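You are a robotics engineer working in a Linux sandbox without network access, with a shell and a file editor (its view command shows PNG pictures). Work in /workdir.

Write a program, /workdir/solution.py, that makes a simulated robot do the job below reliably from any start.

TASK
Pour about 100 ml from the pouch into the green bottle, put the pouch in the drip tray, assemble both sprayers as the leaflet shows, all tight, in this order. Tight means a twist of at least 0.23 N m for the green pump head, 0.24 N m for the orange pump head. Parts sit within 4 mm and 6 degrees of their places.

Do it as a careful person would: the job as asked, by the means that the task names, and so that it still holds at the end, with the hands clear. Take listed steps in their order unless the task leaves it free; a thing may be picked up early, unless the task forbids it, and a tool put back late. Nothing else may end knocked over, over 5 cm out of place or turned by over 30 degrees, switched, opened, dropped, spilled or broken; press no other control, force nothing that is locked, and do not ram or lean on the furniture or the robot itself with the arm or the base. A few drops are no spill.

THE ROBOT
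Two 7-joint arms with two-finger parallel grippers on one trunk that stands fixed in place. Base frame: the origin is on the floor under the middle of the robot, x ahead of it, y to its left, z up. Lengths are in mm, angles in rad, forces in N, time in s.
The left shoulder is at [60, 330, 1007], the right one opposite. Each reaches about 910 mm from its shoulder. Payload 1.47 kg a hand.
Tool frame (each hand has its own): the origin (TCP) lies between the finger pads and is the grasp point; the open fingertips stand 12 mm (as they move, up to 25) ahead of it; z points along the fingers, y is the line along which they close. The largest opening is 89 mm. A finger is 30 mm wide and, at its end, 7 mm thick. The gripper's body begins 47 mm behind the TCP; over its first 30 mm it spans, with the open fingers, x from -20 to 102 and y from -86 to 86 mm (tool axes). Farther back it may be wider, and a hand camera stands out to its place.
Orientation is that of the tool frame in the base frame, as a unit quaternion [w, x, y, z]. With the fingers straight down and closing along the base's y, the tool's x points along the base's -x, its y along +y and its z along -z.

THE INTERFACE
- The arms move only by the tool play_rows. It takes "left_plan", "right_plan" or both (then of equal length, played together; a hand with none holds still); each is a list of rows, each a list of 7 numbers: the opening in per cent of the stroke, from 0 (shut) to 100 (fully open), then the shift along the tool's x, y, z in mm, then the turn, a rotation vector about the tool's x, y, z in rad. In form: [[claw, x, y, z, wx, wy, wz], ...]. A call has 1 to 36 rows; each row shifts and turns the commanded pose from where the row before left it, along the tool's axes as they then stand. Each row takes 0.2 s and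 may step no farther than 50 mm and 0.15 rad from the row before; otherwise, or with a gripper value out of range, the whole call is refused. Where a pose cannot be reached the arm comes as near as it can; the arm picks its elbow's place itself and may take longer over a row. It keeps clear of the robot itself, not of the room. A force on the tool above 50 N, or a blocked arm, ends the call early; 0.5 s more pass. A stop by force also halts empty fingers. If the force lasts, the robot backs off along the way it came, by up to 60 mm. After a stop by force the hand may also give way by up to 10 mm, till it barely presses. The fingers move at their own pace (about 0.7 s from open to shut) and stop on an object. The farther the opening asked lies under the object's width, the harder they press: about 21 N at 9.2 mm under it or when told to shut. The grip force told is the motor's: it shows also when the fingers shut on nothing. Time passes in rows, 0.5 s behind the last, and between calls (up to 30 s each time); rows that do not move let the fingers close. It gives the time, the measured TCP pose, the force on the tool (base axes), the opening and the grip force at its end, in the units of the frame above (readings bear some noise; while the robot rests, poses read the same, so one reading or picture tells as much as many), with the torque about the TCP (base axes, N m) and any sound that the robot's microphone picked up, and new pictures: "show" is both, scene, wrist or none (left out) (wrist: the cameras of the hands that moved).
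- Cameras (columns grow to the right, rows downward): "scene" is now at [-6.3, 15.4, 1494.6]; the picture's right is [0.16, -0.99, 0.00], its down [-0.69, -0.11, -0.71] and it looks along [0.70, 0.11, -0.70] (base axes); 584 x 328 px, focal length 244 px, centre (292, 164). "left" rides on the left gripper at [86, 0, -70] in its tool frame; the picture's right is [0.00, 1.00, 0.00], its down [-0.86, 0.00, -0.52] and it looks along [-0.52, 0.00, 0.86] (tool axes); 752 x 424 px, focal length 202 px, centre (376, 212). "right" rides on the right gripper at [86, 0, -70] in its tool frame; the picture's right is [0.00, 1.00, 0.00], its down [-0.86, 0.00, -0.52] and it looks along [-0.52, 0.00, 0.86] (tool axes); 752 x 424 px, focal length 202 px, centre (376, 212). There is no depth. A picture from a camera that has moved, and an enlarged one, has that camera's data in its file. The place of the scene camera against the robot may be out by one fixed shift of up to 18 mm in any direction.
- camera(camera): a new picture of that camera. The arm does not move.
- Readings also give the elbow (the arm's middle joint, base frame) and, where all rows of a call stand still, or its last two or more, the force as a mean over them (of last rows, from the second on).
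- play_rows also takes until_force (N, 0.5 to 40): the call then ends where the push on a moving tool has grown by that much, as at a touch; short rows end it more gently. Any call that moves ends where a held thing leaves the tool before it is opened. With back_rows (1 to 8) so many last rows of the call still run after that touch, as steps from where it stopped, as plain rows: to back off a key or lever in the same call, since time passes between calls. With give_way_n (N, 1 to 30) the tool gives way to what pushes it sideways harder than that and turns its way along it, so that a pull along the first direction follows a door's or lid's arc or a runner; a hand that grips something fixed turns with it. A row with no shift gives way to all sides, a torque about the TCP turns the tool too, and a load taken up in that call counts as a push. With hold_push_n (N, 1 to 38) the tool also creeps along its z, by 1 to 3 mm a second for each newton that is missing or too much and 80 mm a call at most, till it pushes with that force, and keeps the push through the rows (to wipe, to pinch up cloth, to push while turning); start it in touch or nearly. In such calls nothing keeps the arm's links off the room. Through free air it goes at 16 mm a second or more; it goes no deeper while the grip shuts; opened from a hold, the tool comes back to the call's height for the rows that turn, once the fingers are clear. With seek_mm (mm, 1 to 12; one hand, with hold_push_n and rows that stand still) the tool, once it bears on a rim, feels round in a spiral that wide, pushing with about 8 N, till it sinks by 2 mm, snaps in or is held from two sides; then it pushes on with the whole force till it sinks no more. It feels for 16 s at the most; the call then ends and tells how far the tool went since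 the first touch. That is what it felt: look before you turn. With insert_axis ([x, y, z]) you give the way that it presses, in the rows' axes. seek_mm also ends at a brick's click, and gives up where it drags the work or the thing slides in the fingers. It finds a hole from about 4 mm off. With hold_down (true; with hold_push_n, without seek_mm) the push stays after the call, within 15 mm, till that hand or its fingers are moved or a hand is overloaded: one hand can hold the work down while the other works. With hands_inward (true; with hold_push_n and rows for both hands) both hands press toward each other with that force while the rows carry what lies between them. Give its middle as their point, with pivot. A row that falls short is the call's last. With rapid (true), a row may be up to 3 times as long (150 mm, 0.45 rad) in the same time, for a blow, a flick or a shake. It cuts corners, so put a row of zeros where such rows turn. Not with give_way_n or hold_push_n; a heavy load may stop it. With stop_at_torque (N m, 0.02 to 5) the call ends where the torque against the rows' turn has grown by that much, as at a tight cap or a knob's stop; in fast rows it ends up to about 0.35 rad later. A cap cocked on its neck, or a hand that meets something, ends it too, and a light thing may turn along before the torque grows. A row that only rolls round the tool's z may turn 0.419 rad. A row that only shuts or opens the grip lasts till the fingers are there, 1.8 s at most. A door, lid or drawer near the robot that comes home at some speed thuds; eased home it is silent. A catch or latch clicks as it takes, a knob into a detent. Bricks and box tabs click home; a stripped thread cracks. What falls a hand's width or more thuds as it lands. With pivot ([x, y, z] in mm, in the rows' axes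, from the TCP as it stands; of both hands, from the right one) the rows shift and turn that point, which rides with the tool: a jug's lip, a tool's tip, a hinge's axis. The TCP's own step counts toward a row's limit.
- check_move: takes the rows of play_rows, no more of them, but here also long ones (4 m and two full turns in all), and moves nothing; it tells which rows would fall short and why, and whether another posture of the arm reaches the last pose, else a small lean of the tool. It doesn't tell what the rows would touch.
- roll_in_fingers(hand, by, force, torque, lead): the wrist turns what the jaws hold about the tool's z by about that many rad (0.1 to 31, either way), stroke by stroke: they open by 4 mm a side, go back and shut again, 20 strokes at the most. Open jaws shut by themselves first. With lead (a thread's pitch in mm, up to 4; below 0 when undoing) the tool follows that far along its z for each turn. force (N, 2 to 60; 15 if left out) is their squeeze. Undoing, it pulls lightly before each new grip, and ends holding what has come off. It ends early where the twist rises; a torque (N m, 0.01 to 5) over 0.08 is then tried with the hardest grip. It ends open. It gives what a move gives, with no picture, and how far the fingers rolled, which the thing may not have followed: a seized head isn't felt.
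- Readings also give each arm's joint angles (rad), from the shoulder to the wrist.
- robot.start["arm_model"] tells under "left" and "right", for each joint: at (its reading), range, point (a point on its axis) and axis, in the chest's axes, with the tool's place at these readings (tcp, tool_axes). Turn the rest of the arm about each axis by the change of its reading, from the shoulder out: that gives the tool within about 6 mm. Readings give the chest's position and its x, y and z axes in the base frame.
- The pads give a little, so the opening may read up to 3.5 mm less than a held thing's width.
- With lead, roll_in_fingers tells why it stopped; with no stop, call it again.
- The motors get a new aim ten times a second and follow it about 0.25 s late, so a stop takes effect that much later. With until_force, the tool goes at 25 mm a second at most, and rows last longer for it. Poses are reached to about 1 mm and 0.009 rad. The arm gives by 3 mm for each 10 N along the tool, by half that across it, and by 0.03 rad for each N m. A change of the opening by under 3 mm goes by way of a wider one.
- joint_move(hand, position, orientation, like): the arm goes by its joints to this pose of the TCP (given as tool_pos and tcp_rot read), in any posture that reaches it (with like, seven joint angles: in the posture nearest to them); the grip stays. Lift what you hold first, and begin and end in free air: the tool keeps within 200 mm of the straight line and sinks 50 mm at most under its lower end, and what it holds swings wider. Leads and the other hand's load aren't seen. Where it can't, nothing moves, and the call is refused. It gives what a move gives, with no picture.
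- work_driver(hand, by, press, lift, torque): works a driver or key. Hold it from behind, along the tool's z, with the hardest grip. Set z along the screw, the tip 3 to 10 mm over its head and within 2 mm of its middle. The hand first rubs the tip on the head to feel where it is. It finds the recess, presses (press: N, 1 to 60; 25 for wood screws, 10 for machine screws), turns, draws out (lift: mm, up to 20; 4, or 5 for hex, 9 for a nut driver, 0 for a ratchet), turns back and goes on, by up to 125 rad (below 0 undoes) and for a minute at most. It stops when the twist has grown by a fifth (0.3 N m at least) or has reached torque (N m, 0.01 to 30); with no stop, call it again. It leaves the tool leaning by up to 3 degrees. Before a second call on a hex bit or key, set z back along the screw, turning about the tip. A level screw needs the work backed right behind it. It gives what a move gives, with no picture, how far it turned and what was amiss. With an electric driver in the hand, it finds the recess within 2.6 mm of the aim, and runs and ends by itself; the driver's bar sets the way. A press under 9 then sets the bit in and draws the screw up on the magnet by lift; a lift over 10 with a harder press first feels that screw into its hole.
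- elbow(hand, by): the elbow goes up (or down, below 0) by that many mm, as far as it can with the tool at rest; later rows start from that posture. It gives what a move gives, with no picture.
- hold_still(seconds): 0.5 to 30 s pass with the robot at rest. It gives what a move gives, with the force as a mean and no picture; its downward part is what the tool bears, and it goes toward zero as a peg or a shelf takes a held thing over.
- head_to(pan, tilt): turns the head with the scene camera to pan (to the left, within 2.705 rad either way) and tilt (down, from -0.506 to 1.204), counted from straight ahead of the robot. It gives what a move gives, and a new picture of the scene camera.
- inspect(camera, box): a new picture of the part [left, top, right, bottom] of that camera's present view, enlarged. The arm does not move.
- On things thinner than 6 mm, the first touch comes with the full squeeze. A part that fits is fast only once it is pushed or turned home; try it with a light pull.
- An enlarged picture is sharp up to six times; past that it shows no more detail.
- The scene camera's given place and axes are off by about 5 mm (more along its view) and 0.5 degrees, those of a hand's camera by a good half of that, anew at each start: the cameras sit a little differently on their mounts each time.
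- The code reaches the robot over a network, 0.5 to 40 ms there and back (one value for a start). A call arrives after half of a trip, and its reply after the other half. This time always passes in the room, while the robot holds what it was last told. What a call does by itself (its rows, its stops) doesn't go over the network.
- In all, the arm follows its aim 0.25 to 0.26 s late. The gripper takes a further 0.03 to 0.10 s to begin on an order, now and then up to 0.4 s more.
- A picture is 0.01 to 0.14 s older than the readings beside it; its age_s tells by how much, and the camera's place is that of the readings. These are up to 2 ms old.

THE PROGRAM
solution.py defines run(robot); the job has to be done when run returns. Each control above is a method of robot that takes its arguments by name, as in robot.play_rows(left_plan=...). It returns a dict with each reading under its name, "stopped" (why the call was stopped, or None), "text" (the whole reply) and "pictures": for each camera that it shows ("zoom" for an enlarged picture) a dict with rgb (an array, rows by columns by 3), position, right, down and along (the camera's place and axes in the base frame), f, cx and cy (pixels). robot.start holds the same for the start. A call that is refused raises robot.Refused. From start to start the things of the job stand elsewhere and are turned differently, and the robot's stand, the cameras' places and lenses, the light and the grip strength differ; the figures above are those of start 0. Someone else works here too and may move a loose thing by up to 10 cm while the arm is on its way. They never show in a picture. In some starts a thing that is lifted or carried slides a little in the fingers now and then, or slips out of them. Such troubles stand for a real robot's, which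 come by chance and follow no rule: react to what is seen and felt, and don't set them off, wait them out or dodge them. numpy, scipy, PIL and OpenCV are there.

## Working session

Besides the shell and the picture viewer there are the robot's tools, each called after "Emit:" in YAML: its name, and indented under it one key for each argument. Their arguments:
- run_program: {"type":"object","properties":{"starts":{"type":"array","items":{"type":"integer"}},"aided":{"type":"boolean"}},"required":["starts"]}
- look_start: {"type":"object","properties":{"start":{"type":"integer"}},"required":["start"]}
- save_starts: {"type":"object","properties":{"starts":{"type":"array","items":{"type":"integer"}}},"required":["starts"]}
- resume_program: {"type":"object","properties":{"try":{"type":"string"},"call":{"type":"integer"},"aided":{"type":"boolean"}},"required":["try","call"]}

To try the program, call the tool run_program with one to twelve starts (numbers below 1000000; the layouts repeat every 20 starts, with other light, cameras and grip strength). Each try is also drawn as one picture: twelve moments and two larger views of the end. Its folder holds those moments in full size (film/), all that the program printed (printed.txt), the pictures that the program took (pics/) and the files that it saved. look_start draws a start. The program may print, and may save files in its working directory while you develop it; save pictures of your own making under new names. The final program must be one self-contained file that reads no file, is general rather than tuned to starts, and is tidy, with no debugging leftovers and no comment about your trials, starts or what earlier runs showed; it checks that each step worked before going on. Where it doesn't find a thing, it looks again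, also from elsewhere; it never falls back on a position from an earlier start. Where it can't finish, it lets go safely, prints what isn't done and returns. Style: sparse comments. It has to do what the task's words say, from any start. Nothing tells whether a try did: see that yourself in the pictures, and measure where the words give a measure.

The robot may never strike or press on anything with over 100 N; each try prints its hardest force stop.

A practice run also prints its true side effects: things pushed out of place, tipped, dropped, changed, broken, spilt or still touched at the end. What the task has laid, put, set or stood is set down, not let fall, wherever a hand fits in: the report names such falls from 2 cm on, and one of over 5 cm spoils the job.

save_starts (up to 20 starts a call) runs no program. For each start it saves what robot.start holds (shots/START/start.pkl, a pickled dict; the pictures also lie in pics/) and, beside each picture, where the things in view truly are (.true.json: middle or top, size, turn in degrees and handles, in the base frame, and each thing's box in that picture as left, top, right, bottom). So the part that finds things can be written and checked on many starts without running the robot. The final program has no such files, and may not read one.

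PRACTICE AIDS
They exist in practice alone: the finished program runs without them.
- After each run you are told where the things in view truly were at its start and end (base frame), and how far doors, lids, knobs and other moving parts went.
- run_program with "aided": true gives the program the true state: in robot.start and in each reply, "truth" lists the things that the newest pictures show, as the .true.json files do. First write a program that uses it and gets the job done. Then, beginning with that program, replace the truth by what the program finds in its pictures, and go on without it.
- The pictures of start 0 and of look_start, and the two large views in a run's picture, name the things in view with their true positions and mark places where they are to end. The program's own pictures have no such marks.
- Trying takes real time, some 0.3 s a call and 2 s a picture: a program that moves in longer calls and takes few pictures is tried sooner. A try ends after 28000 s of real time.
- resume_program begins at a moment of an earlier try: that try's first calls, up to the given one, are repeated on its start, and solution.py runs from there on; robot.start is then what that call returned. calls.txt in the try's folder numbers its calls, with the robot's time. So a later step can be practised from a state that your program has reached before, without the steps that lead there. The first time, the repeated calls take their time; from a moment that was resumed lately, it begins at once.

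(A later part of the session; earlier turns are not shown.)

```bash
cd /workdir; cat dev/src/70_grips.py
```

```text
# ---------------------------------------------------------------- handling

DOWN = np.diag([1.0, -1.0, -1.0])


class Grip:
    """The tool's pose in a thing's frame. Only a grip that `fits` leaves the thing free to be used."""

    def __init__(self, T, width, bias=0.0, fits=False, spare=16, leeway=4, entry=None):
        self.T, self.width, self.bias, self.fits, self.leeway = T, width, bias, fits, leeway
        self.opening = min(width + spare, STROKE)
        self.entry = backed(T, 45) if entry is None else entry

    def strokes(self, poses, moves):
        """Key poses to go in on a thing at each of the poses and then to move it."""
        return legs(poses @ self.entry, *(move @ poses @ self.T for move in (np.eye(4), *moves)))


def pinch(point, width, yaw, tilt, bite, floor=-np.inf, fallen=0):
    """The tool pose whose fingertips, or their lower corners, reach just past a point."""
    R = rot(rad(yaw) * Z) @ rot(-rad(fallen + tilt) * Y) @ DOWN
    aside = np.clip(np.sin(rad(2 * tilt)) / 0.7, -1, 1) * max(15 - bite, 0)
    T = pose(point + aside * R[:, 0] - (tip(width) - bite) * R[:, 2], R)
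    lowest = apply(T, [[-15, 0, tip(width)], [15, 0, tip(width)]])[:, 2].min()
    return shifted(T, max(floor - lowest, 0) * Z)


def pinches(point, width, yaws, tilts, bite, floor=-np.inf, **options):
    return [Grip(pinch(point, width, yaw, tilt, bite, floor), width, abs(tilt) / 60 + width / 30, **options)
            for yaw in yaws for tilt in sorted({*tilts, *np.negative(tilts)})]


def rescues(point, width, yaws, falls, bite):
    return [Grip(pinch(point, width, yaw, tilt, bite, fallen=fallen), width, abs(tilt) / 25 + width / 30)
            for yaw in yaws for fallen in falls for tilt in (0, 25, -25)]


def pouch_grip(x, z, tilt, roll, width, bias, fits):
    T = pose([x, 0, z], rot(-rad(tilt) * Y) @ DOWN @ rot(rad(roll) * Z))
    return Grip(T, width, bias, fits, spare=50, leeway=9, entry=backed(T, 75))


def holder_grip(x, yaw, tilt):
    T = pinch([x, 0, 20], 22, yaw, tilt, 10)
    return Grip(T, 18, abs(tilt - 30) / 30, True, spare=22, entry=shifted(T, 50 * Z))


ACROSS, ALONG = (0, 180), (90, 270)
GRIPS = {
    "pouch": [pouch_grip(-27, 91, 85, 0, 43, 0, True), pouch_grip(-28, 96, 70, 180, 42, 0.5, True),
              pouch_grip(-28, 110, 70, 180, 40, 1.2, True)]
    + [pouch_grip(x, z, tilt, roll, width, 2, False) for roll in (0, 180) for x, z, tilt, width in (
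        (-10, 212, 0, 18), (-45, 205, 20, 15), (22, 200, -25, 18), (-32, 190, 70, 22), (32, 190, -70, 22))],
    "stand": [Grip(about(157 * Z, rad(slant) * X) @ pinch(157 * Z, 52, yaw, 0, 12), 52, abs(slant) / 2, True, spare=36)
              for yaw in ACROSS for slant in (0, 4, -4, 8, -8)],
    "holder": [holder_grip(x, yaw, tilt) for x in (-109, 109) for yaw in ALONG for tilt in (25, 35, 45)],
    "bottle": pinches([0, 0, 140], 33.6, [0], (0, 20, 40, 55), 8, 132, fits=True, spare=20),
    "tube": pinches([0, 0, 150], 13, [0], (0, 20, 35), 5, 145.5, fits=True),
    "head": pinches([0, 0, 44], 16, ACROSS, [0], 9, fits=True) + pinches([0, 0, 44], 16, ACROSS, (25, 50), 9, 26)
    + pinches([10, 0, 43], 64, ALONG, (0, 30, 55), 5),
    "trigger": pinches([-30, 0, 6], 19, [180], [0], 3, fits=True) + pinches([-21, 0, 6], 19, ACROSS, (20, 40), 3)
    + pinches([-11, 0, 6], 19, ACROSS, [0], 3) + pinches([0, 0, 6], 63, ALONG, (0, 15, 30, 45), 3),
    "nozzle": pinches([0, 0, 10], 18, [0], [0], 4, fits=True) + pinches([0, 0, 18], 18, [0], [90], 5, fits=True)
    + pinches([0, 0, 8], 18, [0], (20, 40), 4)
    + [Grip(pinch([x * side, 0, z], 18, 0, tilt * side, 15), 18, 2)
       for x, z, tilt in ((-9, -6, 135), (-14, 18, 45)) for side in (-1, 1)],
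    "hood": pinches([0, 0, 14], 23, ACROSS, (0, 20), 4, fits=True)
    + pinches([0, 0, 13], 23, ACROSS, [40], 5) + pinches([0, 0, 9], 60, ALONG, (0, 25, 45), 4),
}
RESCUES = {  # grips for a thing that has fallen over, from which the other hand can take it
    "bottle": rescues([0, 0, 60], 52, [0], (90, -90), 8),
    "tube": rescues([0, 0, 95], 6, [0], (85, -85), 5),
    "head": rescues([0, 0, 11], 42, ALONG, (111, -111), 8) + rescues([0, 0, 11], 42, ACROSS, (90, -90), 8),
    "trigger": rescues([8, 0, 3], 13, ACROSS, [180], 4) + rescues([0, 0, 6], 63, ALONG, (90, -90), 4),
    "hood": rescues([0, 0, 3], 23, ACROSS, [180], 3) + rescues([0, 0, 9], 60, ALONG, (90, -90, 180), 5),
}
BODY_GRIPS = [Grip(pinch([0, 0, 86], 52, 0, tilt, 12), 52, spare=28) for tilt in (84, -57)]
HOODED_GRIPS = pinches([-2, 0, 47], 23, ACROSS, [0], 6)
HEAD_GRIPS = [Grip(pinch([-6, 0, 44], 16, 180, tilt, 9, 26), 16, abs(tilt) / 40) for tilt in (0, -20, -40)]
NIPS = {  # a part's width, and points at which it can be pinched when it lies in an awkward place
    "head": (16, [(-16, 0, 44), (0, 0, 44), (18, 0, 44)]),
    "hood": (23, [(-22, 0, 12), (-15, 0, 17), (0, 0, 18), (15, 0, 18), (24, 0, 17)]),
    "trigger": (16, [(-26, 0, 6), (-17, 0, 6), (22, 0, 6)]),
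    "nozzle": (18, [(0, 0, 9)]),
}
ROLLING_NIPS = {"bottle": (52, np.outer([25, 60, 95], Z)), "tube": (6, np.outer([20, 50, 80, 105], Z)),
                "head": (42, [11 * Z]), "nozzle": (18, [8 * Z])}


def options(hands, grips):
    return list(itertools.product(hands, grips))


def grips_for(thing):
    return GRIPS[thing.kind] + RESCUES.get(thing.kind, []) * bool(lean(thing.T) > 0.7)


def lifting(thing):
    return [pose(Z * (152 if thing.shape.perch else 45))]


class Use:
    """Ways (rows of a thing's key poses) that would do a job, with a bias for each hand and way.

    `helper` may give the pose that the other hand has to take with each way.
    """

    def __init__(self, cell, thing, ways, bias=0.0, near=(), skip=(), any_grip=False, lets_go=True):
        self.ways, self.near, self.skip = ways, near, [thing, *skip]
        self.any_grip, self.lets_go, self.helper = any_grip, lets_go, None
        balls = thing.shape.balls
        room = clearance(apply(between(ways, 20, 0.3), balls[:, :3]), balls[:, 3],
                         FURNITURE + cell.screens(*near, *self.skip)).min(1)
        self.bias = {hand: bias + np.where(room > 3, 1 - room / ROOMY, np.inf) for hand in cell.hands}

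    def task(self, hand, grip, held, alone):
        strokes, balls, bias = self.ways @ held, hand_balls(grip.opening), self.bias[hand]
        if self.helper is not None:
            room = clearance(apply(inv(self.helper) @ strokes[:, -1], balls[:, :3]), balls[:, 3], hand_solids(30))
            bias = np.where((room > 3) & (strokes[:, -1, 2, 2] > -0.3), bias, np.inf)
        if self.lets_go:
            strokes = np.concatenate([strokes, strokes[:, -1:] @ inv(grip.T) @ grip.entry], 1)
        return strokes, Space(hand, self.near, self.skip, alone), balls, bias

    def costs(self, hand, grip):
        if not (grip.fits or self.any_grip):
            return np.full(len(self.ways), np.inf)
        return hand.rate(*self.task(hand, grip, grip.T, True), enough=3, least=4)[0]

    def begin(self, hand):
        """Carry the load to the start of the best way, and give that way."""
        hand.other.park()
        best = hand.begin(*self.task(hand, hand.grip, inv(hand.hold), False), least=0)
        hand.exit = hand.aim
        return self.ways[best]


def lowering(poses, height=45):
    return legs(shifted(poses, height * Z), shifted(poses, 6 * Z))


class Handler(Cell):
    """Picks things up and sets them down."""

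    stand_home = None

    def reach(self, hand, grip, thing, poses, moves, near=(), alone=True):
        """Cost of gripping the thing at each of the poses and moving it."""
        strokes = grip.strokes((poses[:, None] @ thing.shape.spins).reshape(-1, 4, 4), moves)
        bias = np.where(strokes[:, 1, 2, 2] < 0, grip.bias, np.inf)
        space = Space(hand, near, thing.family(), alone)
        costs = hand.rate(strokes, space, hand_balls(grip.opening), bias, enough=np.inf)[0]
        return costs.reshape(len(poses), -1).min(1)

    def holds(self, thing):
        """The cost of each hand and grip that can pick the thing up."""
        costs = {choice: self.reach(*choice, thing, thing.T[None], lifting(thing))[0]
                 for choice in options(self.hands, grips_for(thing))}
        return {choice: cost for choice, cost in costs.items() if np.isfinite(cost)}

    def nips(self, thing):
        """Likewise for the best grips that are off centre or askew."""
        rolls = thing.kind in ROLLING_NIPS and abs(thing.T[2, 2]) < 0.7
        if not rolls and thing.kind not in NIPS:
            return {}
        width, points = (ROLLING_NIPS if rolls else NIPS)[thing.kind]
        up = thing.T[2, :3] if lean(thing.T) > 0.7 else Z
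        point, edge, yaw, roll, tilt = map(np.array, zip(*itertools.product(
            points, (-9, 0, 9), rad(range(0, 360, 15)), rad([-10, 0, 10]), rad(range(-70, 71, 10)))))
        T = (pose(point, axes(up, Z if rolls else X)) @ upright(0 * Z, yaw) @ turn(np.outer(roll, X))
             @ turn(np.outer(tilt, Y)) @ pose(np.outer(edge, X) + (tip(width) - 4) * Z, DOWN))
        askew = np.abs(np.sin(yaw)) * (rolls or not thing.shape.is_round)
        bias = np.where(askew < 0.55, 4 * askew, np.inf) + 9 * np.abs(roll)
        bias += (np.abs(edge) + np.abs(point[:, 0])) / 25 + self.whim(len(T))
        strokes, found = Grip(T, width).strokes(thing.T, lifting(thing)), {}
        for hand in self.hands:
            costs = hand.rate(strokes, Space(hand, alone=True), hand_balls(width + 32), bias, 20, 2.5)[0]
            if np.isfinite(costs.min()):
                found[hand, Grip(T[costs.argmin()], width + 6, spare=26, leeway=13)] = costs.min()
        return found

    def make_way(self, thing):
        """Lift the emptied tube stand aside if that lets a hand get at the thing, and give the holds then."""
        stand, present = self.stand, self.stand.T

        def choices(T):
            stand.T = T
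            count, stand.T = len(self.holds(thing)), present
            return count

        if thing is stand or not all(tube.parent for tube in self.tubes) or not choices(None):
            return {}
        poses = shifted(present, np.mgrid[-100:1:50, -240:241:40, :1].reshape(3, -1).T)
        grounds = np.array([[self.ground(corner) for corner in apply(T, prism(42, (-58, 0), (58, 0)))] for T in poses])
        poses[:, 2, 3] = grounds[:, 0]
        poses = poses[(np.ptp(grounds, axis=1) == 0) & (np.abs(poses[:, 1, 3]) < 540)]
        counts = np.array([choices(T) for T in poses])
        if counts.any():
            self.stand_home = present if self.stand_home is None else self.stand_home
            bias = -20 * counts / counts.max() - norm(at(poses) - at(self.holder.T)) / 100
            self.bring(stand, Use(self, stand, lowering(poses), bias))
        return self.holds(thing)

    def access(self, thing):
        return self.holds(thing) or self.make_way(thing) or self.nips(thing)

    def seize(self, hand, grip, thing, moves=(), near=()):
        swept = np.vstack([hand_balls(width) for width in np.linspace(hand.width, grip.opening, 5)])
        if Space(hand).gap(apply(hand.T, swept[:, :3]), swept[:, 3]) < 8:
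            hand.park()
        hand.jaws(grip.opening)
        poses = thing.T @ thing.shape.spins
        thing.T = poses[hand.begin(grip.strokes(poses, moves), Space(hand, near, thing.family()),
                                   hand.balls(), enough=np.inf, least=1)]
        if not thing.parent and not self.carrier(thing):
            self.confirm(hand, thing)
            hand.other.park()
        hand.clasp(thing, grip)

    def hold_on(self, choices, thing, moves=(), near=(), alone=False):
        """Grip a seated thing with the best of these hands and grips."""
        costs = [self.reach(*choice, thing, thing.T[None], moves, near, alone)[0] for choice in choices]
        hand, grip = choices[np.argmin(costs)]
        if alone:
            hand.other.park()
        self.seize(hand, grip, thing, moves, near)
        return hand

    def pick(self, hand, grip, thing):
        if hand.load is not thing:
            hand.other.park()
            self.seize(hand, grip, thing, lifting(thing))
            hand.load, hand.origin, hand.exit = thing, thing.T, lifting(thing)[0] @ hand.aim
            hand.withdraw()

    def offer(self, hand, use, *others):
        """Carry the load to the start of a way and examine it. Choose anew if it has swung in the fingers."""
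        for _ in range(3):
            way, before = use.begin(hand), hand.hold
            views = [] if hand.load.kind == "tube" else self.examine(hand, *others)  # a tube is as white as the walls
            if norm(twist(before, hand.hold)) < 0.12:
                break
        for other in others:
            stiffness = SLIDING if other.kind == "head" else RESTING + NUDGE
            if not (views and self.refine(other, views, stiffness, least=0.35)):
                self.restudy(hand.other, other)
        return way

    def set_down(self, hand, use):
        thing = hand.load
        above, goal = self.offer(hand, use) if thing.kind in ("pouch", "bottle") else use.begin(hand)
        goal = shifted(goal, -6 * Z)
        hand.other.park()
        hand.settle(above @ inv(hand.hold))
        if not hand.feel(at(goal) - at(above) - 12 * Z, 2.5, step=2.5) or thing.T[2, 3] > goal[2, 3] + 12:
            raise Trouble(f"the {thing} does not come to rest where it should")
        hand.load, thing.T = None, goal
        hand.let_go()

    def free_spots(self, thing, home, avoid=()):
        """Roomy places on the mat, those near home first."""
        grid = apply(self.mat.T, np.mgrid[-130:131:15, -400:401:20, 14:15].reshape(3, -1).T)
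        grid = grid[grid[:, 0] > grid[:, 0].min() + (25 if thing is self.pouch else -1)]
        room = np.min([solid.distance(grid) - (35 if solid.extent()[2] > 35 else 0)
                       for solid in [*self.screens(thing), *self.tray.solids(), *avoid]], 0)
        far = np.min([norm((grid - hand.link.shoulder)[:, :2]) for hand in self.hands], 0)
        score = np.minimum(room, 70) - norm(grid[:, :2] - home) / 5 - np.maximum(far - 660, 0)
        score[room < 25] = -np.inf
        while np.isfinite(score.max()):
            spot = grid[score.argmax()]
            score[norm(grid - spot) < 45] = -np.inf
            yield spot

    def standing(self, thing, places):
        """The use of standing the thing upright in one of the first of these places."""
        poses = [thing.resting(attitudes((0 * X, 12)), spot, MAT) for spot in itertools.islice(places, 8)]
        if not poses:
            raise Trouble(f"there is no room for the {thing}")
        return Use(self, thing, lowering(np.vstack(poses)), np.repeat(np.arange(len(poses)), 12), any_grip=True)

    def stepping_stone(self, thing, holds, worth):
        """With which of the holds the thing should be set down, and how, to get a better one."""
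        choices = list(dict.fromkeys([*holds, *options(self.hands, grips_for(thing))]))
        now, later = np.array([(holds.get(choice, np.inf), worth(choice)) for choice in choices]).T
        orientations = thing.shape.stances
        if thing.wet or lean(thing.T) < 0.7 and thing.kind != "nozzle":
            orientations = orientations[orientations[:, 2, 2] > 0.9]
        best, plan = np.inf, None
        for count, spot in enumerate(itertools.islice(self.free_spots(thing, [590, thing.T[1, 3] / 4]), 30)):
            poses = thing.resting(orientations, spot, MAT)
            get, put = (np.array([self.reach(*choice, thing, shifted(poses, z * Z), lifting(thing))
                                  for choice in choices]) for z in (0, 6))
            get += 8 * (poses[:, 2, 2] < 0.9) + Use(self, thing, lowering(poses)).bias[self.hands[0]]
            onward = (get + later[:, None]).min(0)
            onward = np.minimum(onward, 15 + (get + (put + onward).min(1)[:, None]).min(0))
            total = now[:, None] + put + onward
            i, j = np.unravel_index(total.argmin(), total.shape)
            stone = Use(self, thing, lowering(poses[j] @ thing.shape.spins), any_grip=True)
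            if total[i, j] < best and np.isfinite(stone.costs(*choices[i]).min()):
                best, plan = total[i, j], (choices[i], stone)
            if best < 18 + 6 * count:
                break
        if not plan:
            raise Trouble(f"no hand can get hold of the {thing}")
        return plan

    def handing(self, thing, hand, grip, worth):
        """The cost of passing the thing on from this grip, the other hand's grip, and where they meet."""
        side = hand.side
        y, z, way, dip, roll = np.array(list(itertools.product(
            (-200, 0, 200), (930, 1070), rad([60, 90, 120]) * side, rad([0, 25, 50]), rad(range(0, 360, 30))))).T
        tools = (upright(np.c_[0 * y + 570, y, z], way) @ turn(np.outer(np.pi / 2 + dip, Y)) @ upright(0 * Z, roll))
        takers = sorted((g for g in GRIPS[thing.kind] if g.T[2, 2] < -0.9),
                        key=lambda g: min(worth((hand.other, g)), 12) + 9 * g.bias)
        for taker, spun in itertools.product(takers, thing.shape.spins[::3]):
            balls, poses = hand_balls(taker.opening), tools @ inv(spun @ taker.T)
            room = min(clearance(apply(inv(grip.T) @ spun @ taker.T, balls[:, :3]), balls[:, 3], hand_solids(width))
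                       for width in (grip.width, grip.opening))
            if room < 2.5:
                continue
            facing = -side * (poses @ grip.T)[:, 1, 2]
            bias = np.where(facing > 0.45, z / 100 + np.abs(y) / 200 - 9 + self.whim(len(y)), np.inf)
            for arm, held, T in ((hand, grip, poses), (hand.other, taker, poses @ spun)):
                bias = arm.rate(held.strokes(T, ()), Space(arm, skip=[thing], alone=True), hand_balls(held.opening),
                                bias, 60, 15)[0]
            if np.isfinite(bias.min()):
                return bias.min(), taker, Use(self, thing, poses[[bias.argmin()], None], any_grip=True)
        return np.inf, None, None

    def pass_on(self, hand, grip, meeting):
        thing, taker = hand.load, hand.other
        self.offer(hand, meeting)
        self.seize(taker, grip, thing)
        taker.load, taker.origin, taker.exit, hand.load = thing, hand.origin, None, None
        hand.let_go()

    def take(self, thing, use, then=None):
        """Get the thing into a hand with a grip that suits the use, and if possible the next one."""
        @functools.cache
        def worth(choice):
            if choice[1] in RESCUES.get(thing.kind, ()):
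                return 5 + self.handing(thing, *choice, worth)[0]
            return use.costs(*choice).min() + (min(then.costs(*choice).min(), 7) if then else 0)

        for _ in range(5):
            hand = self.carrier(thing)
            if not hand and thing.patches:
                self.study(thing)
            holds = {(hand, hand.grip): 0} if hand else self.access(thing)
            costs = [cost + worth(choice) for choice, cost in holds.items()] + self.whim(len(holds))
            if np.isfinite(costs).any():
                hand, grip = list(holds)[costs.argmin()]
                self.pick(hand, grip, thing)
                if grip not in RESCUES.get(thing.kind, ()):
                    return hand
                self.pass_on(hand, *self.handing(thing, hand, grip, worth)[1:])
                continue
            best = min(map(worth, options(self.hands, GRIPS[thing.kind])))
            if thing.shape.perch or thing is self.stand or not holds or np.isinf(best):
                break
            (hand, grip), stone = self.stepping_stone(thing, holds, worth)
            self.pick(hand, grip, thing)
            self.set_down(hand, stone)
        raise Trouble(f"no hand can bring the {thing} to its place")

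    def bring(self, thing, use):
        self.set_down(self.take(thing, use), use)

    def put_aside(self, thing, reserved):
        home = [600, np.copysign(270, thing.T[1, 3])]
        self.bring(thing, self.standing(thing, self.free_spots(thing, home, reserved)))

    def gather(self, reserved):
        """Fetch the parts that would be hard to get at once this space is filled."""
        for thing in self.loose():
            if thing.kind in NIPS:
                self.unseen = reserved
                stranded = not self.holds(thing)
                self.unseen = []
                if stranded and (self.holds(thing) or self.nips(thing)):
                    self.put_aside(thing, reserved)
```

```bash
cd /workdir; cat dev/src/60_cell.py; cat /tmp/exp.py
```

```text
# ---------------------------------------------------------------- looking

COLOURS = ("green", "orange")
STATIONS = np.array([  # x, y, bearing and dip of the left camera's looks; the right one mirrors them
    (680, 520, 45, 55), (680, 500, 0, 85), (620, 500, -40, 45), (680, 400, -60, 55), (680, 380, -20, 85),
    (680, 240, 0, 85), (680, 200, 0, 55), (680, 100, 0, 85), (680, -60, -80, 60), (620, -200, -20, 55)])
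FOUND = 0.4
PICTURED = 880  # beyond this x, what looks like a part may be its picture on the leaflet
NUDGE = np.diag([1, 1, 1, 6000, 6000, 6000])
SLIDING = np.diag([1, 1, 1e5, 1e9, 1e9, 1e9])


def viewpoints(point, distances, bearings, dips, roll=0.0):
    """Tool poses from which the hand's camera sees the point clear of the fingers."""
    distance, way, dip = np.array(list(itertools.product(distances, rad(bearings), rad(dips)))).T
    sight = heading(way) * np.cos(dip)[:, None] - np.outer(np.sin(dip), Z)
    eye = pose(point - distance[:, None] * sight, axes(sight, heading(way - np.pi / 2)))
    return eye @ turn(roll * Z) @ turn(-0.38 * X) @ inv(LENS)


def layer(top):
    return block([460, -900, TABLE], [1000, 900, top])


class Cell:
    """The robot, and what it knows of the things on the table."""

    def __init__(self, robot):
        self.robot = robot
        self.hands = left, right = [Hand(self, name, robot.start) for name in ("left", "right")]
        left.other, right.other = right, left
        self.things = [Thing(kind) for kind in ("mat", "stand", "tray", "pouch", "holder")]
        self.mat, self.stand, self.tray, self.pouch, self.holder = self.things
        self.parts = {(kind, colour): Thing(kind, colour) for kind in (
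            "tube", "bottle", "head", "hood", "trigger", "nozzle") for colour in COLOURS}
        self.things += self.parts.values()
        self.tubes = [self.parts["tube", colour] for colour in COLOURS]
        self.unseen, self.sounds, self.missed, self.setbacks = [layer(1010)], "", [], 0

    def call(self, control, **arguments):
        reply = getattr(self.robot, control)(**arguments)
        self.sounds += " ".join(line for line in reply["text"].splitlines() if "heard" in line)
        for hand in self.hands:
            hand.read(reply)
        for hand in self.hands:
            if hand.load and hand.width < hand.grip.width / 3:
                lost, hand.load = hand.load, None
                raise Slipped(f"the {lost} slipped out of the fingers")
        return reply

    def wait(self, seconds=0.5):
        self.call("hold_still", seconds=seconds)

    def park(self):
        for hand in sorted(self.hands, key=lambda hand: -hand.T[2, 3]):
            hand.park()

    def whim(self, count):
        """Some chance in the choices after a setback, so as not to try the same again."""
        return CHANCE.uniform(0, 2, count) * self.setbacks

    def carrier(self, thing):
        return next((hand for hand in self.hands if hand.load is thing), None)

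    def loose(self):
        return [t for t in self.things if t.patches and not (t.parent or t.riders or self.carrier(t))]

    def screens(self, *but):
        but = [self.mat, self.tray, *(piece for thing in but for piece in thing.pieces)]
        return solids_of(thing for thing in self.things if thing not in but)

    def ground(self, point):
        if self.holder.riders and (np.abs(apply(inv(self.holder.T), point) - 100 * Z) < [120, 42, 62]).all():
            return MAT + 38
        return MAT if (np.abs(apply(inv(self.mat.T), point)[:2]) < [170, 440]).all() else TABLE

    def photo(self, hand, points=None, box=(0, 0, 1, 1)):
        """A picture zoomed in on the points, or else on a box given in shares of the whole view."""
        self.wait()
        if not hand.grip and norm(hand.force) > 6:
            raise Trouble(f"the {hand.name} hand touches something")
        if points is not None:
            shares = hand.frame(hand.T, np.vstack([points + 25 * v for v in (X, Y, Z, -X, -Y, -Z)]))
            half = np.clip(np.ptp(shares, axis=0).max(), 1 / 6, 1) / 2
            middle = np.clip((shares.min(0) + shares.max(0)) / 2, half, 1 - half)
            box = np.append(middle - half, middle + half)
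        box = (box * np.tile(hand.pixels, 2)).tolist()
        picture = self.robot.inspect(camera=hand.name, box=box)["pictures"]["zoom"]
        fingers = [solid.moved(hand.T) for solid in hand_solids(hand.width)[:4]]
        return View(picture, hand, fingers + hand.other.solids())

    def tour(self, scatter):
        views = []
        for hand in self.hands:
            if hand.load:
                continue
            for x, y, way, dip in STATIONS + scatter * CHANCE.normal(size=STATIONS.shape) * [50, 70, 20, 8]:
                eyes = viewpoints(np.array([x, y * hand.side, MAT]), (520, 480, 570),
                                  [way * hand.side], (dip, dip - 10, dip + 10))
                with contextlib.suppress(NoWay):
                    hand.begin(eyes[:, None], Space(hand), hand.balls(), 2.0 * np.arange(len(eyes)))
                    views.append(self.photo(hand, box=(0.222, 0, 0.778, 0.556)))
            hand.park()
        return views

    def first_sight(self, views):
        calibrate(views, self.hands)
        bare = FLOOR_PLAN[28:115:5, 150:350:5].reshape(-1, 3) + MAT * Z
        for hand in self.hands:
            hand.grey = np.nanmedian(np.vstack([v.sample(v.rgb, bare) for v in views if v.hand is hand]), 0)
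        T, quality = find_mat(views)
        if quality < 0.5:
            raise Trouble("the mat is not to be seen")
        self.mat.T = T

    def locate(self, thing, views, lost, least):
        screens = self.screens(*lost)
        places = [spot for spot in spots(thing, views, 38) if self.ground(spot) > MAT][:3] + [*spots(thing, views)]
        places.sort(key=lambda spot: spot[0] > PICTURED)
        free = (spot for spot in places if all(s.distance(spot) > 6 for s in screens))
        best = least
        for count, spot in enumerate(itertools.islice(free, 20)):
            T, quality, _ = recognise(thing, spot, views, screens, self.ground(spot), close=False)
            quality -= 0.15 * (spot[0] > PICTURED)
            if quality > best:
                thing.T, best = T, quality
            if count >= 3 and best > 0.52:
                break
        if best > least:
            lost.remove(thing)

    def survey(self):
        """Look over the whole table, from ever new places, until all loose things are found."""
        self.park()
        self.unseen, views, tubes = [layer(1010)], [], self.tubes
        for attempt in range(4):
            views += self.tour(scatter=attempt > 0 or self.mat.T is not None)
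            if self.mat.T is None:
                self.first_sight(views)
            lost = self.loose()
            for thing in self.loose():
                for shape in [thing.kind] + ["fallen tube"] * (thing in tubes and self.stand.T is not None):
                    if thing in lost:
                        thing.look_like(SHAPES[shape])
                        self.locate(thing, views, lost, FOUND + 0.04 - 0.05 * attempt)
                if thing in tubes and all(tube.shape.perch and tube not in lost and not tube.parent for tube in tubes):
                    a, b = (at(tube.T) * (X + Y) for tube in tubes)
                    self.stand.T = upright((a + b) / 2 + MAT * Z, bearing(b - a))
            if not self.tray.riders:
                self.tray.T, quality = find_tray(views, self.screens(*lost))
                lost += [self.tray] * (quality < 0.3)
            if not lost:
                self.unseen = []
                return
        raise Trouble("could not find the " + ", the ".join(map(str, lost)))

    def clutter(self, eyes, thing, arm):
        """How badly, from each eye, the thing is hidden or runs together with others of its colour."""
        points = CHANCE.choice(apply(thing.T, thing.outline), 24)
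        alike = solids_of(other for other in self.things if other not in (*thing.pieces, thing.parent, self.holder)
                          and thing.patches[0][0] in [hue for hue, _ in other.patches])
        merged = blocked(eyes, 3 * points - 2 * eyes, alike).any(1)
        hue, pale = thing.patches[-1]
        if hue == "white" and not self.carrier(thing):
            sight = apply(thing.T, pale[::3]) - eyes
            behind = eyes + sight * (TABLE - eyes[..., 2:]) / np.minimum(sight[..., 2:], -1)
            bright = solids_of(other for other in self.things if other.kind in ("tray", "pouch", "bottle", "head")
                               and other not in (thing, thing.parent))
            merged |= ((np.abs(behind[..., 0] - 710) > 235) | blocked(eyes, behind, bright)).any(1)
        return 12 * blocked(eyes, points, self.screens(thing) + arm).mean(1) + 5 * merged

    def closeups(self, hand, *things):
        """Pictures of the things, each from a side that hasn't been seen yet."""
        points = np.vstack([apply(thing.T, thing.outline) for thing in things])
        centre = (points.min(0) + points.max(0)) / 2
        eyes = viewpoints(centre + np.ptp(points[:, 2]) / 6 * Z, (230, 310, 420, 560),
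                          np.arange(-150, 151, 25), (12, 25, 38, 52, 70))
        places = at(eyes @ LENS)
        sides = unit(places - centre)
        bias = norm(places - centre) / 60 + 4 * np.abs(sides[:, 2] - 0.55) + self.whim(len(eyes))
        bias += 10 * (np.abs(hand.frame(eyes, points) - 0.5).max((1, 2)) > 0.47)
        bias += sum(self.clutter(places[:, None], thing, hand.other.solids()) for thing in things)
        if things[0] is hand.other.load and things[0].kind in ("pouch", "trigger"):  # a swing shows from the side
            bias -= 8 * np.abs(sides @ hand.other.T[:3, 1])
        for _ in range(6):
            space = Space(hand)
            space.wide.append(layer(MAT + 45))
            best = hand.begin(eyes[:, None], space, hand.balls(), bias, enough=12, least=15)
            alike = sides @ sides[best]
            bias = bias + 16 * np.maximum(np.abs(alike + 0.1) - 0.6, 0) + 8 * (alike > 0.96)
            yield self.photo(hand, points)

    def study(self, thing):
        """Find out exactly how a loose thing stands or lies."""
        spot = apply(thing.T, thing.patches[0][1].mean(0))
        hand = self.hands[int(spot[1] < 0)]
        hand.other.park()
        thing.views = []
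        for view in self.closeups(hand, thing):
            thing.views.append(view)
            if len(thing.views) >= 3 + self.setbacks // 2:
                T, quality, lead = recognise(thing, spot, thing.views, self.screens(thing), self.ground(spot), close=True)
                if quality < 0.15 or quality > FOUND and lead > 0.04:
                    break
        if quality < 0.3:
            raise Trouble(f"the {thing} is not where it was")
        thing.T = T

    def refine(self, thing, views, stiffness, slack=8, moves=np.eye(4)[None], least=0.25):
        """Correct the thing's pose if the views show it about there, and tell whether they do.

        It may also have made one of the moves, of which the first is the likeliest.
        """
        poses, quality = align(thing, moves @ thing.T, views, np.geomspace(slack, 3, 8), self.screens(thing), stiffness)
        quality[1:] -= 0.12
        if quality.max() > least:
            thing.move(poses[quality.argmax()])
        return quality.max() > least

    def restudy(self, hand, thing):
        """Measure again where a seated thing is."""
        thing.views, before = [], thing.T
        turns = about(at(before), np.outer(rad(np.arange(0, 360, 20)), Z))
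        for least, view in zip(np.linspace(0.6, 0.3, 6), self.closeups(hand, thing)):
            thing.views.append(view)
            if len(thing.views) >= 2 and self.refine(thing, thing.views, RESTING, 12, turns, least):
                if thing.kind == "head" and norm(twist(before, thing.T)) < 0.08:
                    thing.move(pose(at(thing.T), before[:3, :3]))  # the fingers have set its bearing more exactly
                    self.refine(thing, thing.views, SLIDING, 4)
                return
        raise Trouble(f"the {thing} is not where it was")

    def confirm(self, hand, thing):
        """Have a last look, just before a grasp, whether things are still in their places."""
        view = self.photo(hand)
        for other in self.loose():
            if other.kind != "tube" and self.missed.count(other) < 2 and is_gone(other, view, self.screens(other)):
                self.missed.append(other)
                raise Trouble(f"the {other} has been moved")
        if thing.kind in ("tube", "stand"):  # their colours don't show in the hand's shadow
            return
        closer = self.photo(hand, apply(thing.T, thing.outline))
        for view in itertools.islice(itertools.chain([closer], self.closeups(hand.other, thing)), 5):
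            if align(thing, thing.T[None], [view], (4, 3), self.screens(thing), 5 * NUDGE)[1][0] > 0.3:
                self.refine(thing, thing.views + [view], RESTING if lean(thing.T) < 0.02 else NUDGE, 4)
                return
        raise Trouble(f"the {thing} has been moved")

    def examine(self, hand, *others):
        """See with both cameras how the load sits in the fingers. Gives views that also show the others."""
        thing, pinch, R = hand.load, apply(hand.T, 15 * Z), np.kron(np.eye(2), hand.T[:3, :3])
        R[3:, :3] = np.cross(pinch - thing.middle(), R[:3, :3].T).T
        pinched = R @ (NUDGE * [1.5, 30, 1.5, 100, 1.5, 100]) @ R.T
        stiffness, least = (NUDGE / 20, 0.55) if thing is self.pouch else (pinched, 0.2)
        swings = about(pinch, np.outer(rad([0, 15, -15, 30, -30, 45, -45]), hand.T[:3, 1]))
        views = [self.photo(hand, apply(thing.T, thing.outline))]
        for view in self.closeups(hand.other, thing, *others):
            views.append(view)
            if len(views) >= 3 and self.refine(thing, views, stiffness, 24, swings, least):
                hand.hold = inv(hand.T) @ thing.T
                return views[1:]
        raise Trouble(f"the {thing} is not to be seen in the fingers")

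def run(robot):
    np.set_printoptions(precision=1,suppress=True)
    job=Job(robot); h=job.hands[1]; job.park()
    c=np.array([710.,-270,MAT])
    job.stand.T=upright(c,rad(90))
    for way,dip in ((60,35),(-70,35),(-20,88),(0,30)):
        eyes=viewpoints(c+[20,0,100],(330,400,480),[way,way*.8],(dip,dip+10))
        with contextlib.suppress(NoWay):
            h.begin(eyes[:,None],Space(h),h.balls(),1.0*np.arange(len(eyes))); job.photo(h,c+np.array([[-40,-50,0],[100,50,0],[0,0,180]]))
    T=pose(c+[0,0,280],rot(rad(90)*Z)@DOWN)
    job.unseen=[]
    k=h.begin(np.array([T,T@turn(np.pi*Z)])[:,None],Space(h),h.balls())
    print('down',h.feel(-112*Z,6,5),at(h.T))
    r=h.jaws(0); print('w',h.width,h.force)
    print('lift',h.feel(20*Z,12,2),at(h.T),h.force); job.wait(3); print(h.force,h.width)
    r=robot.camera(camera='right'); print([(t['name'],t['centre'],t['tilt']) for t in r['truth'] if 'tube' in t['name']])
    print('down',h.feel(-25*Z,4,2),at(h.T)); h.jaws(88); h.go(shifted(h.aim,100*Z))
```

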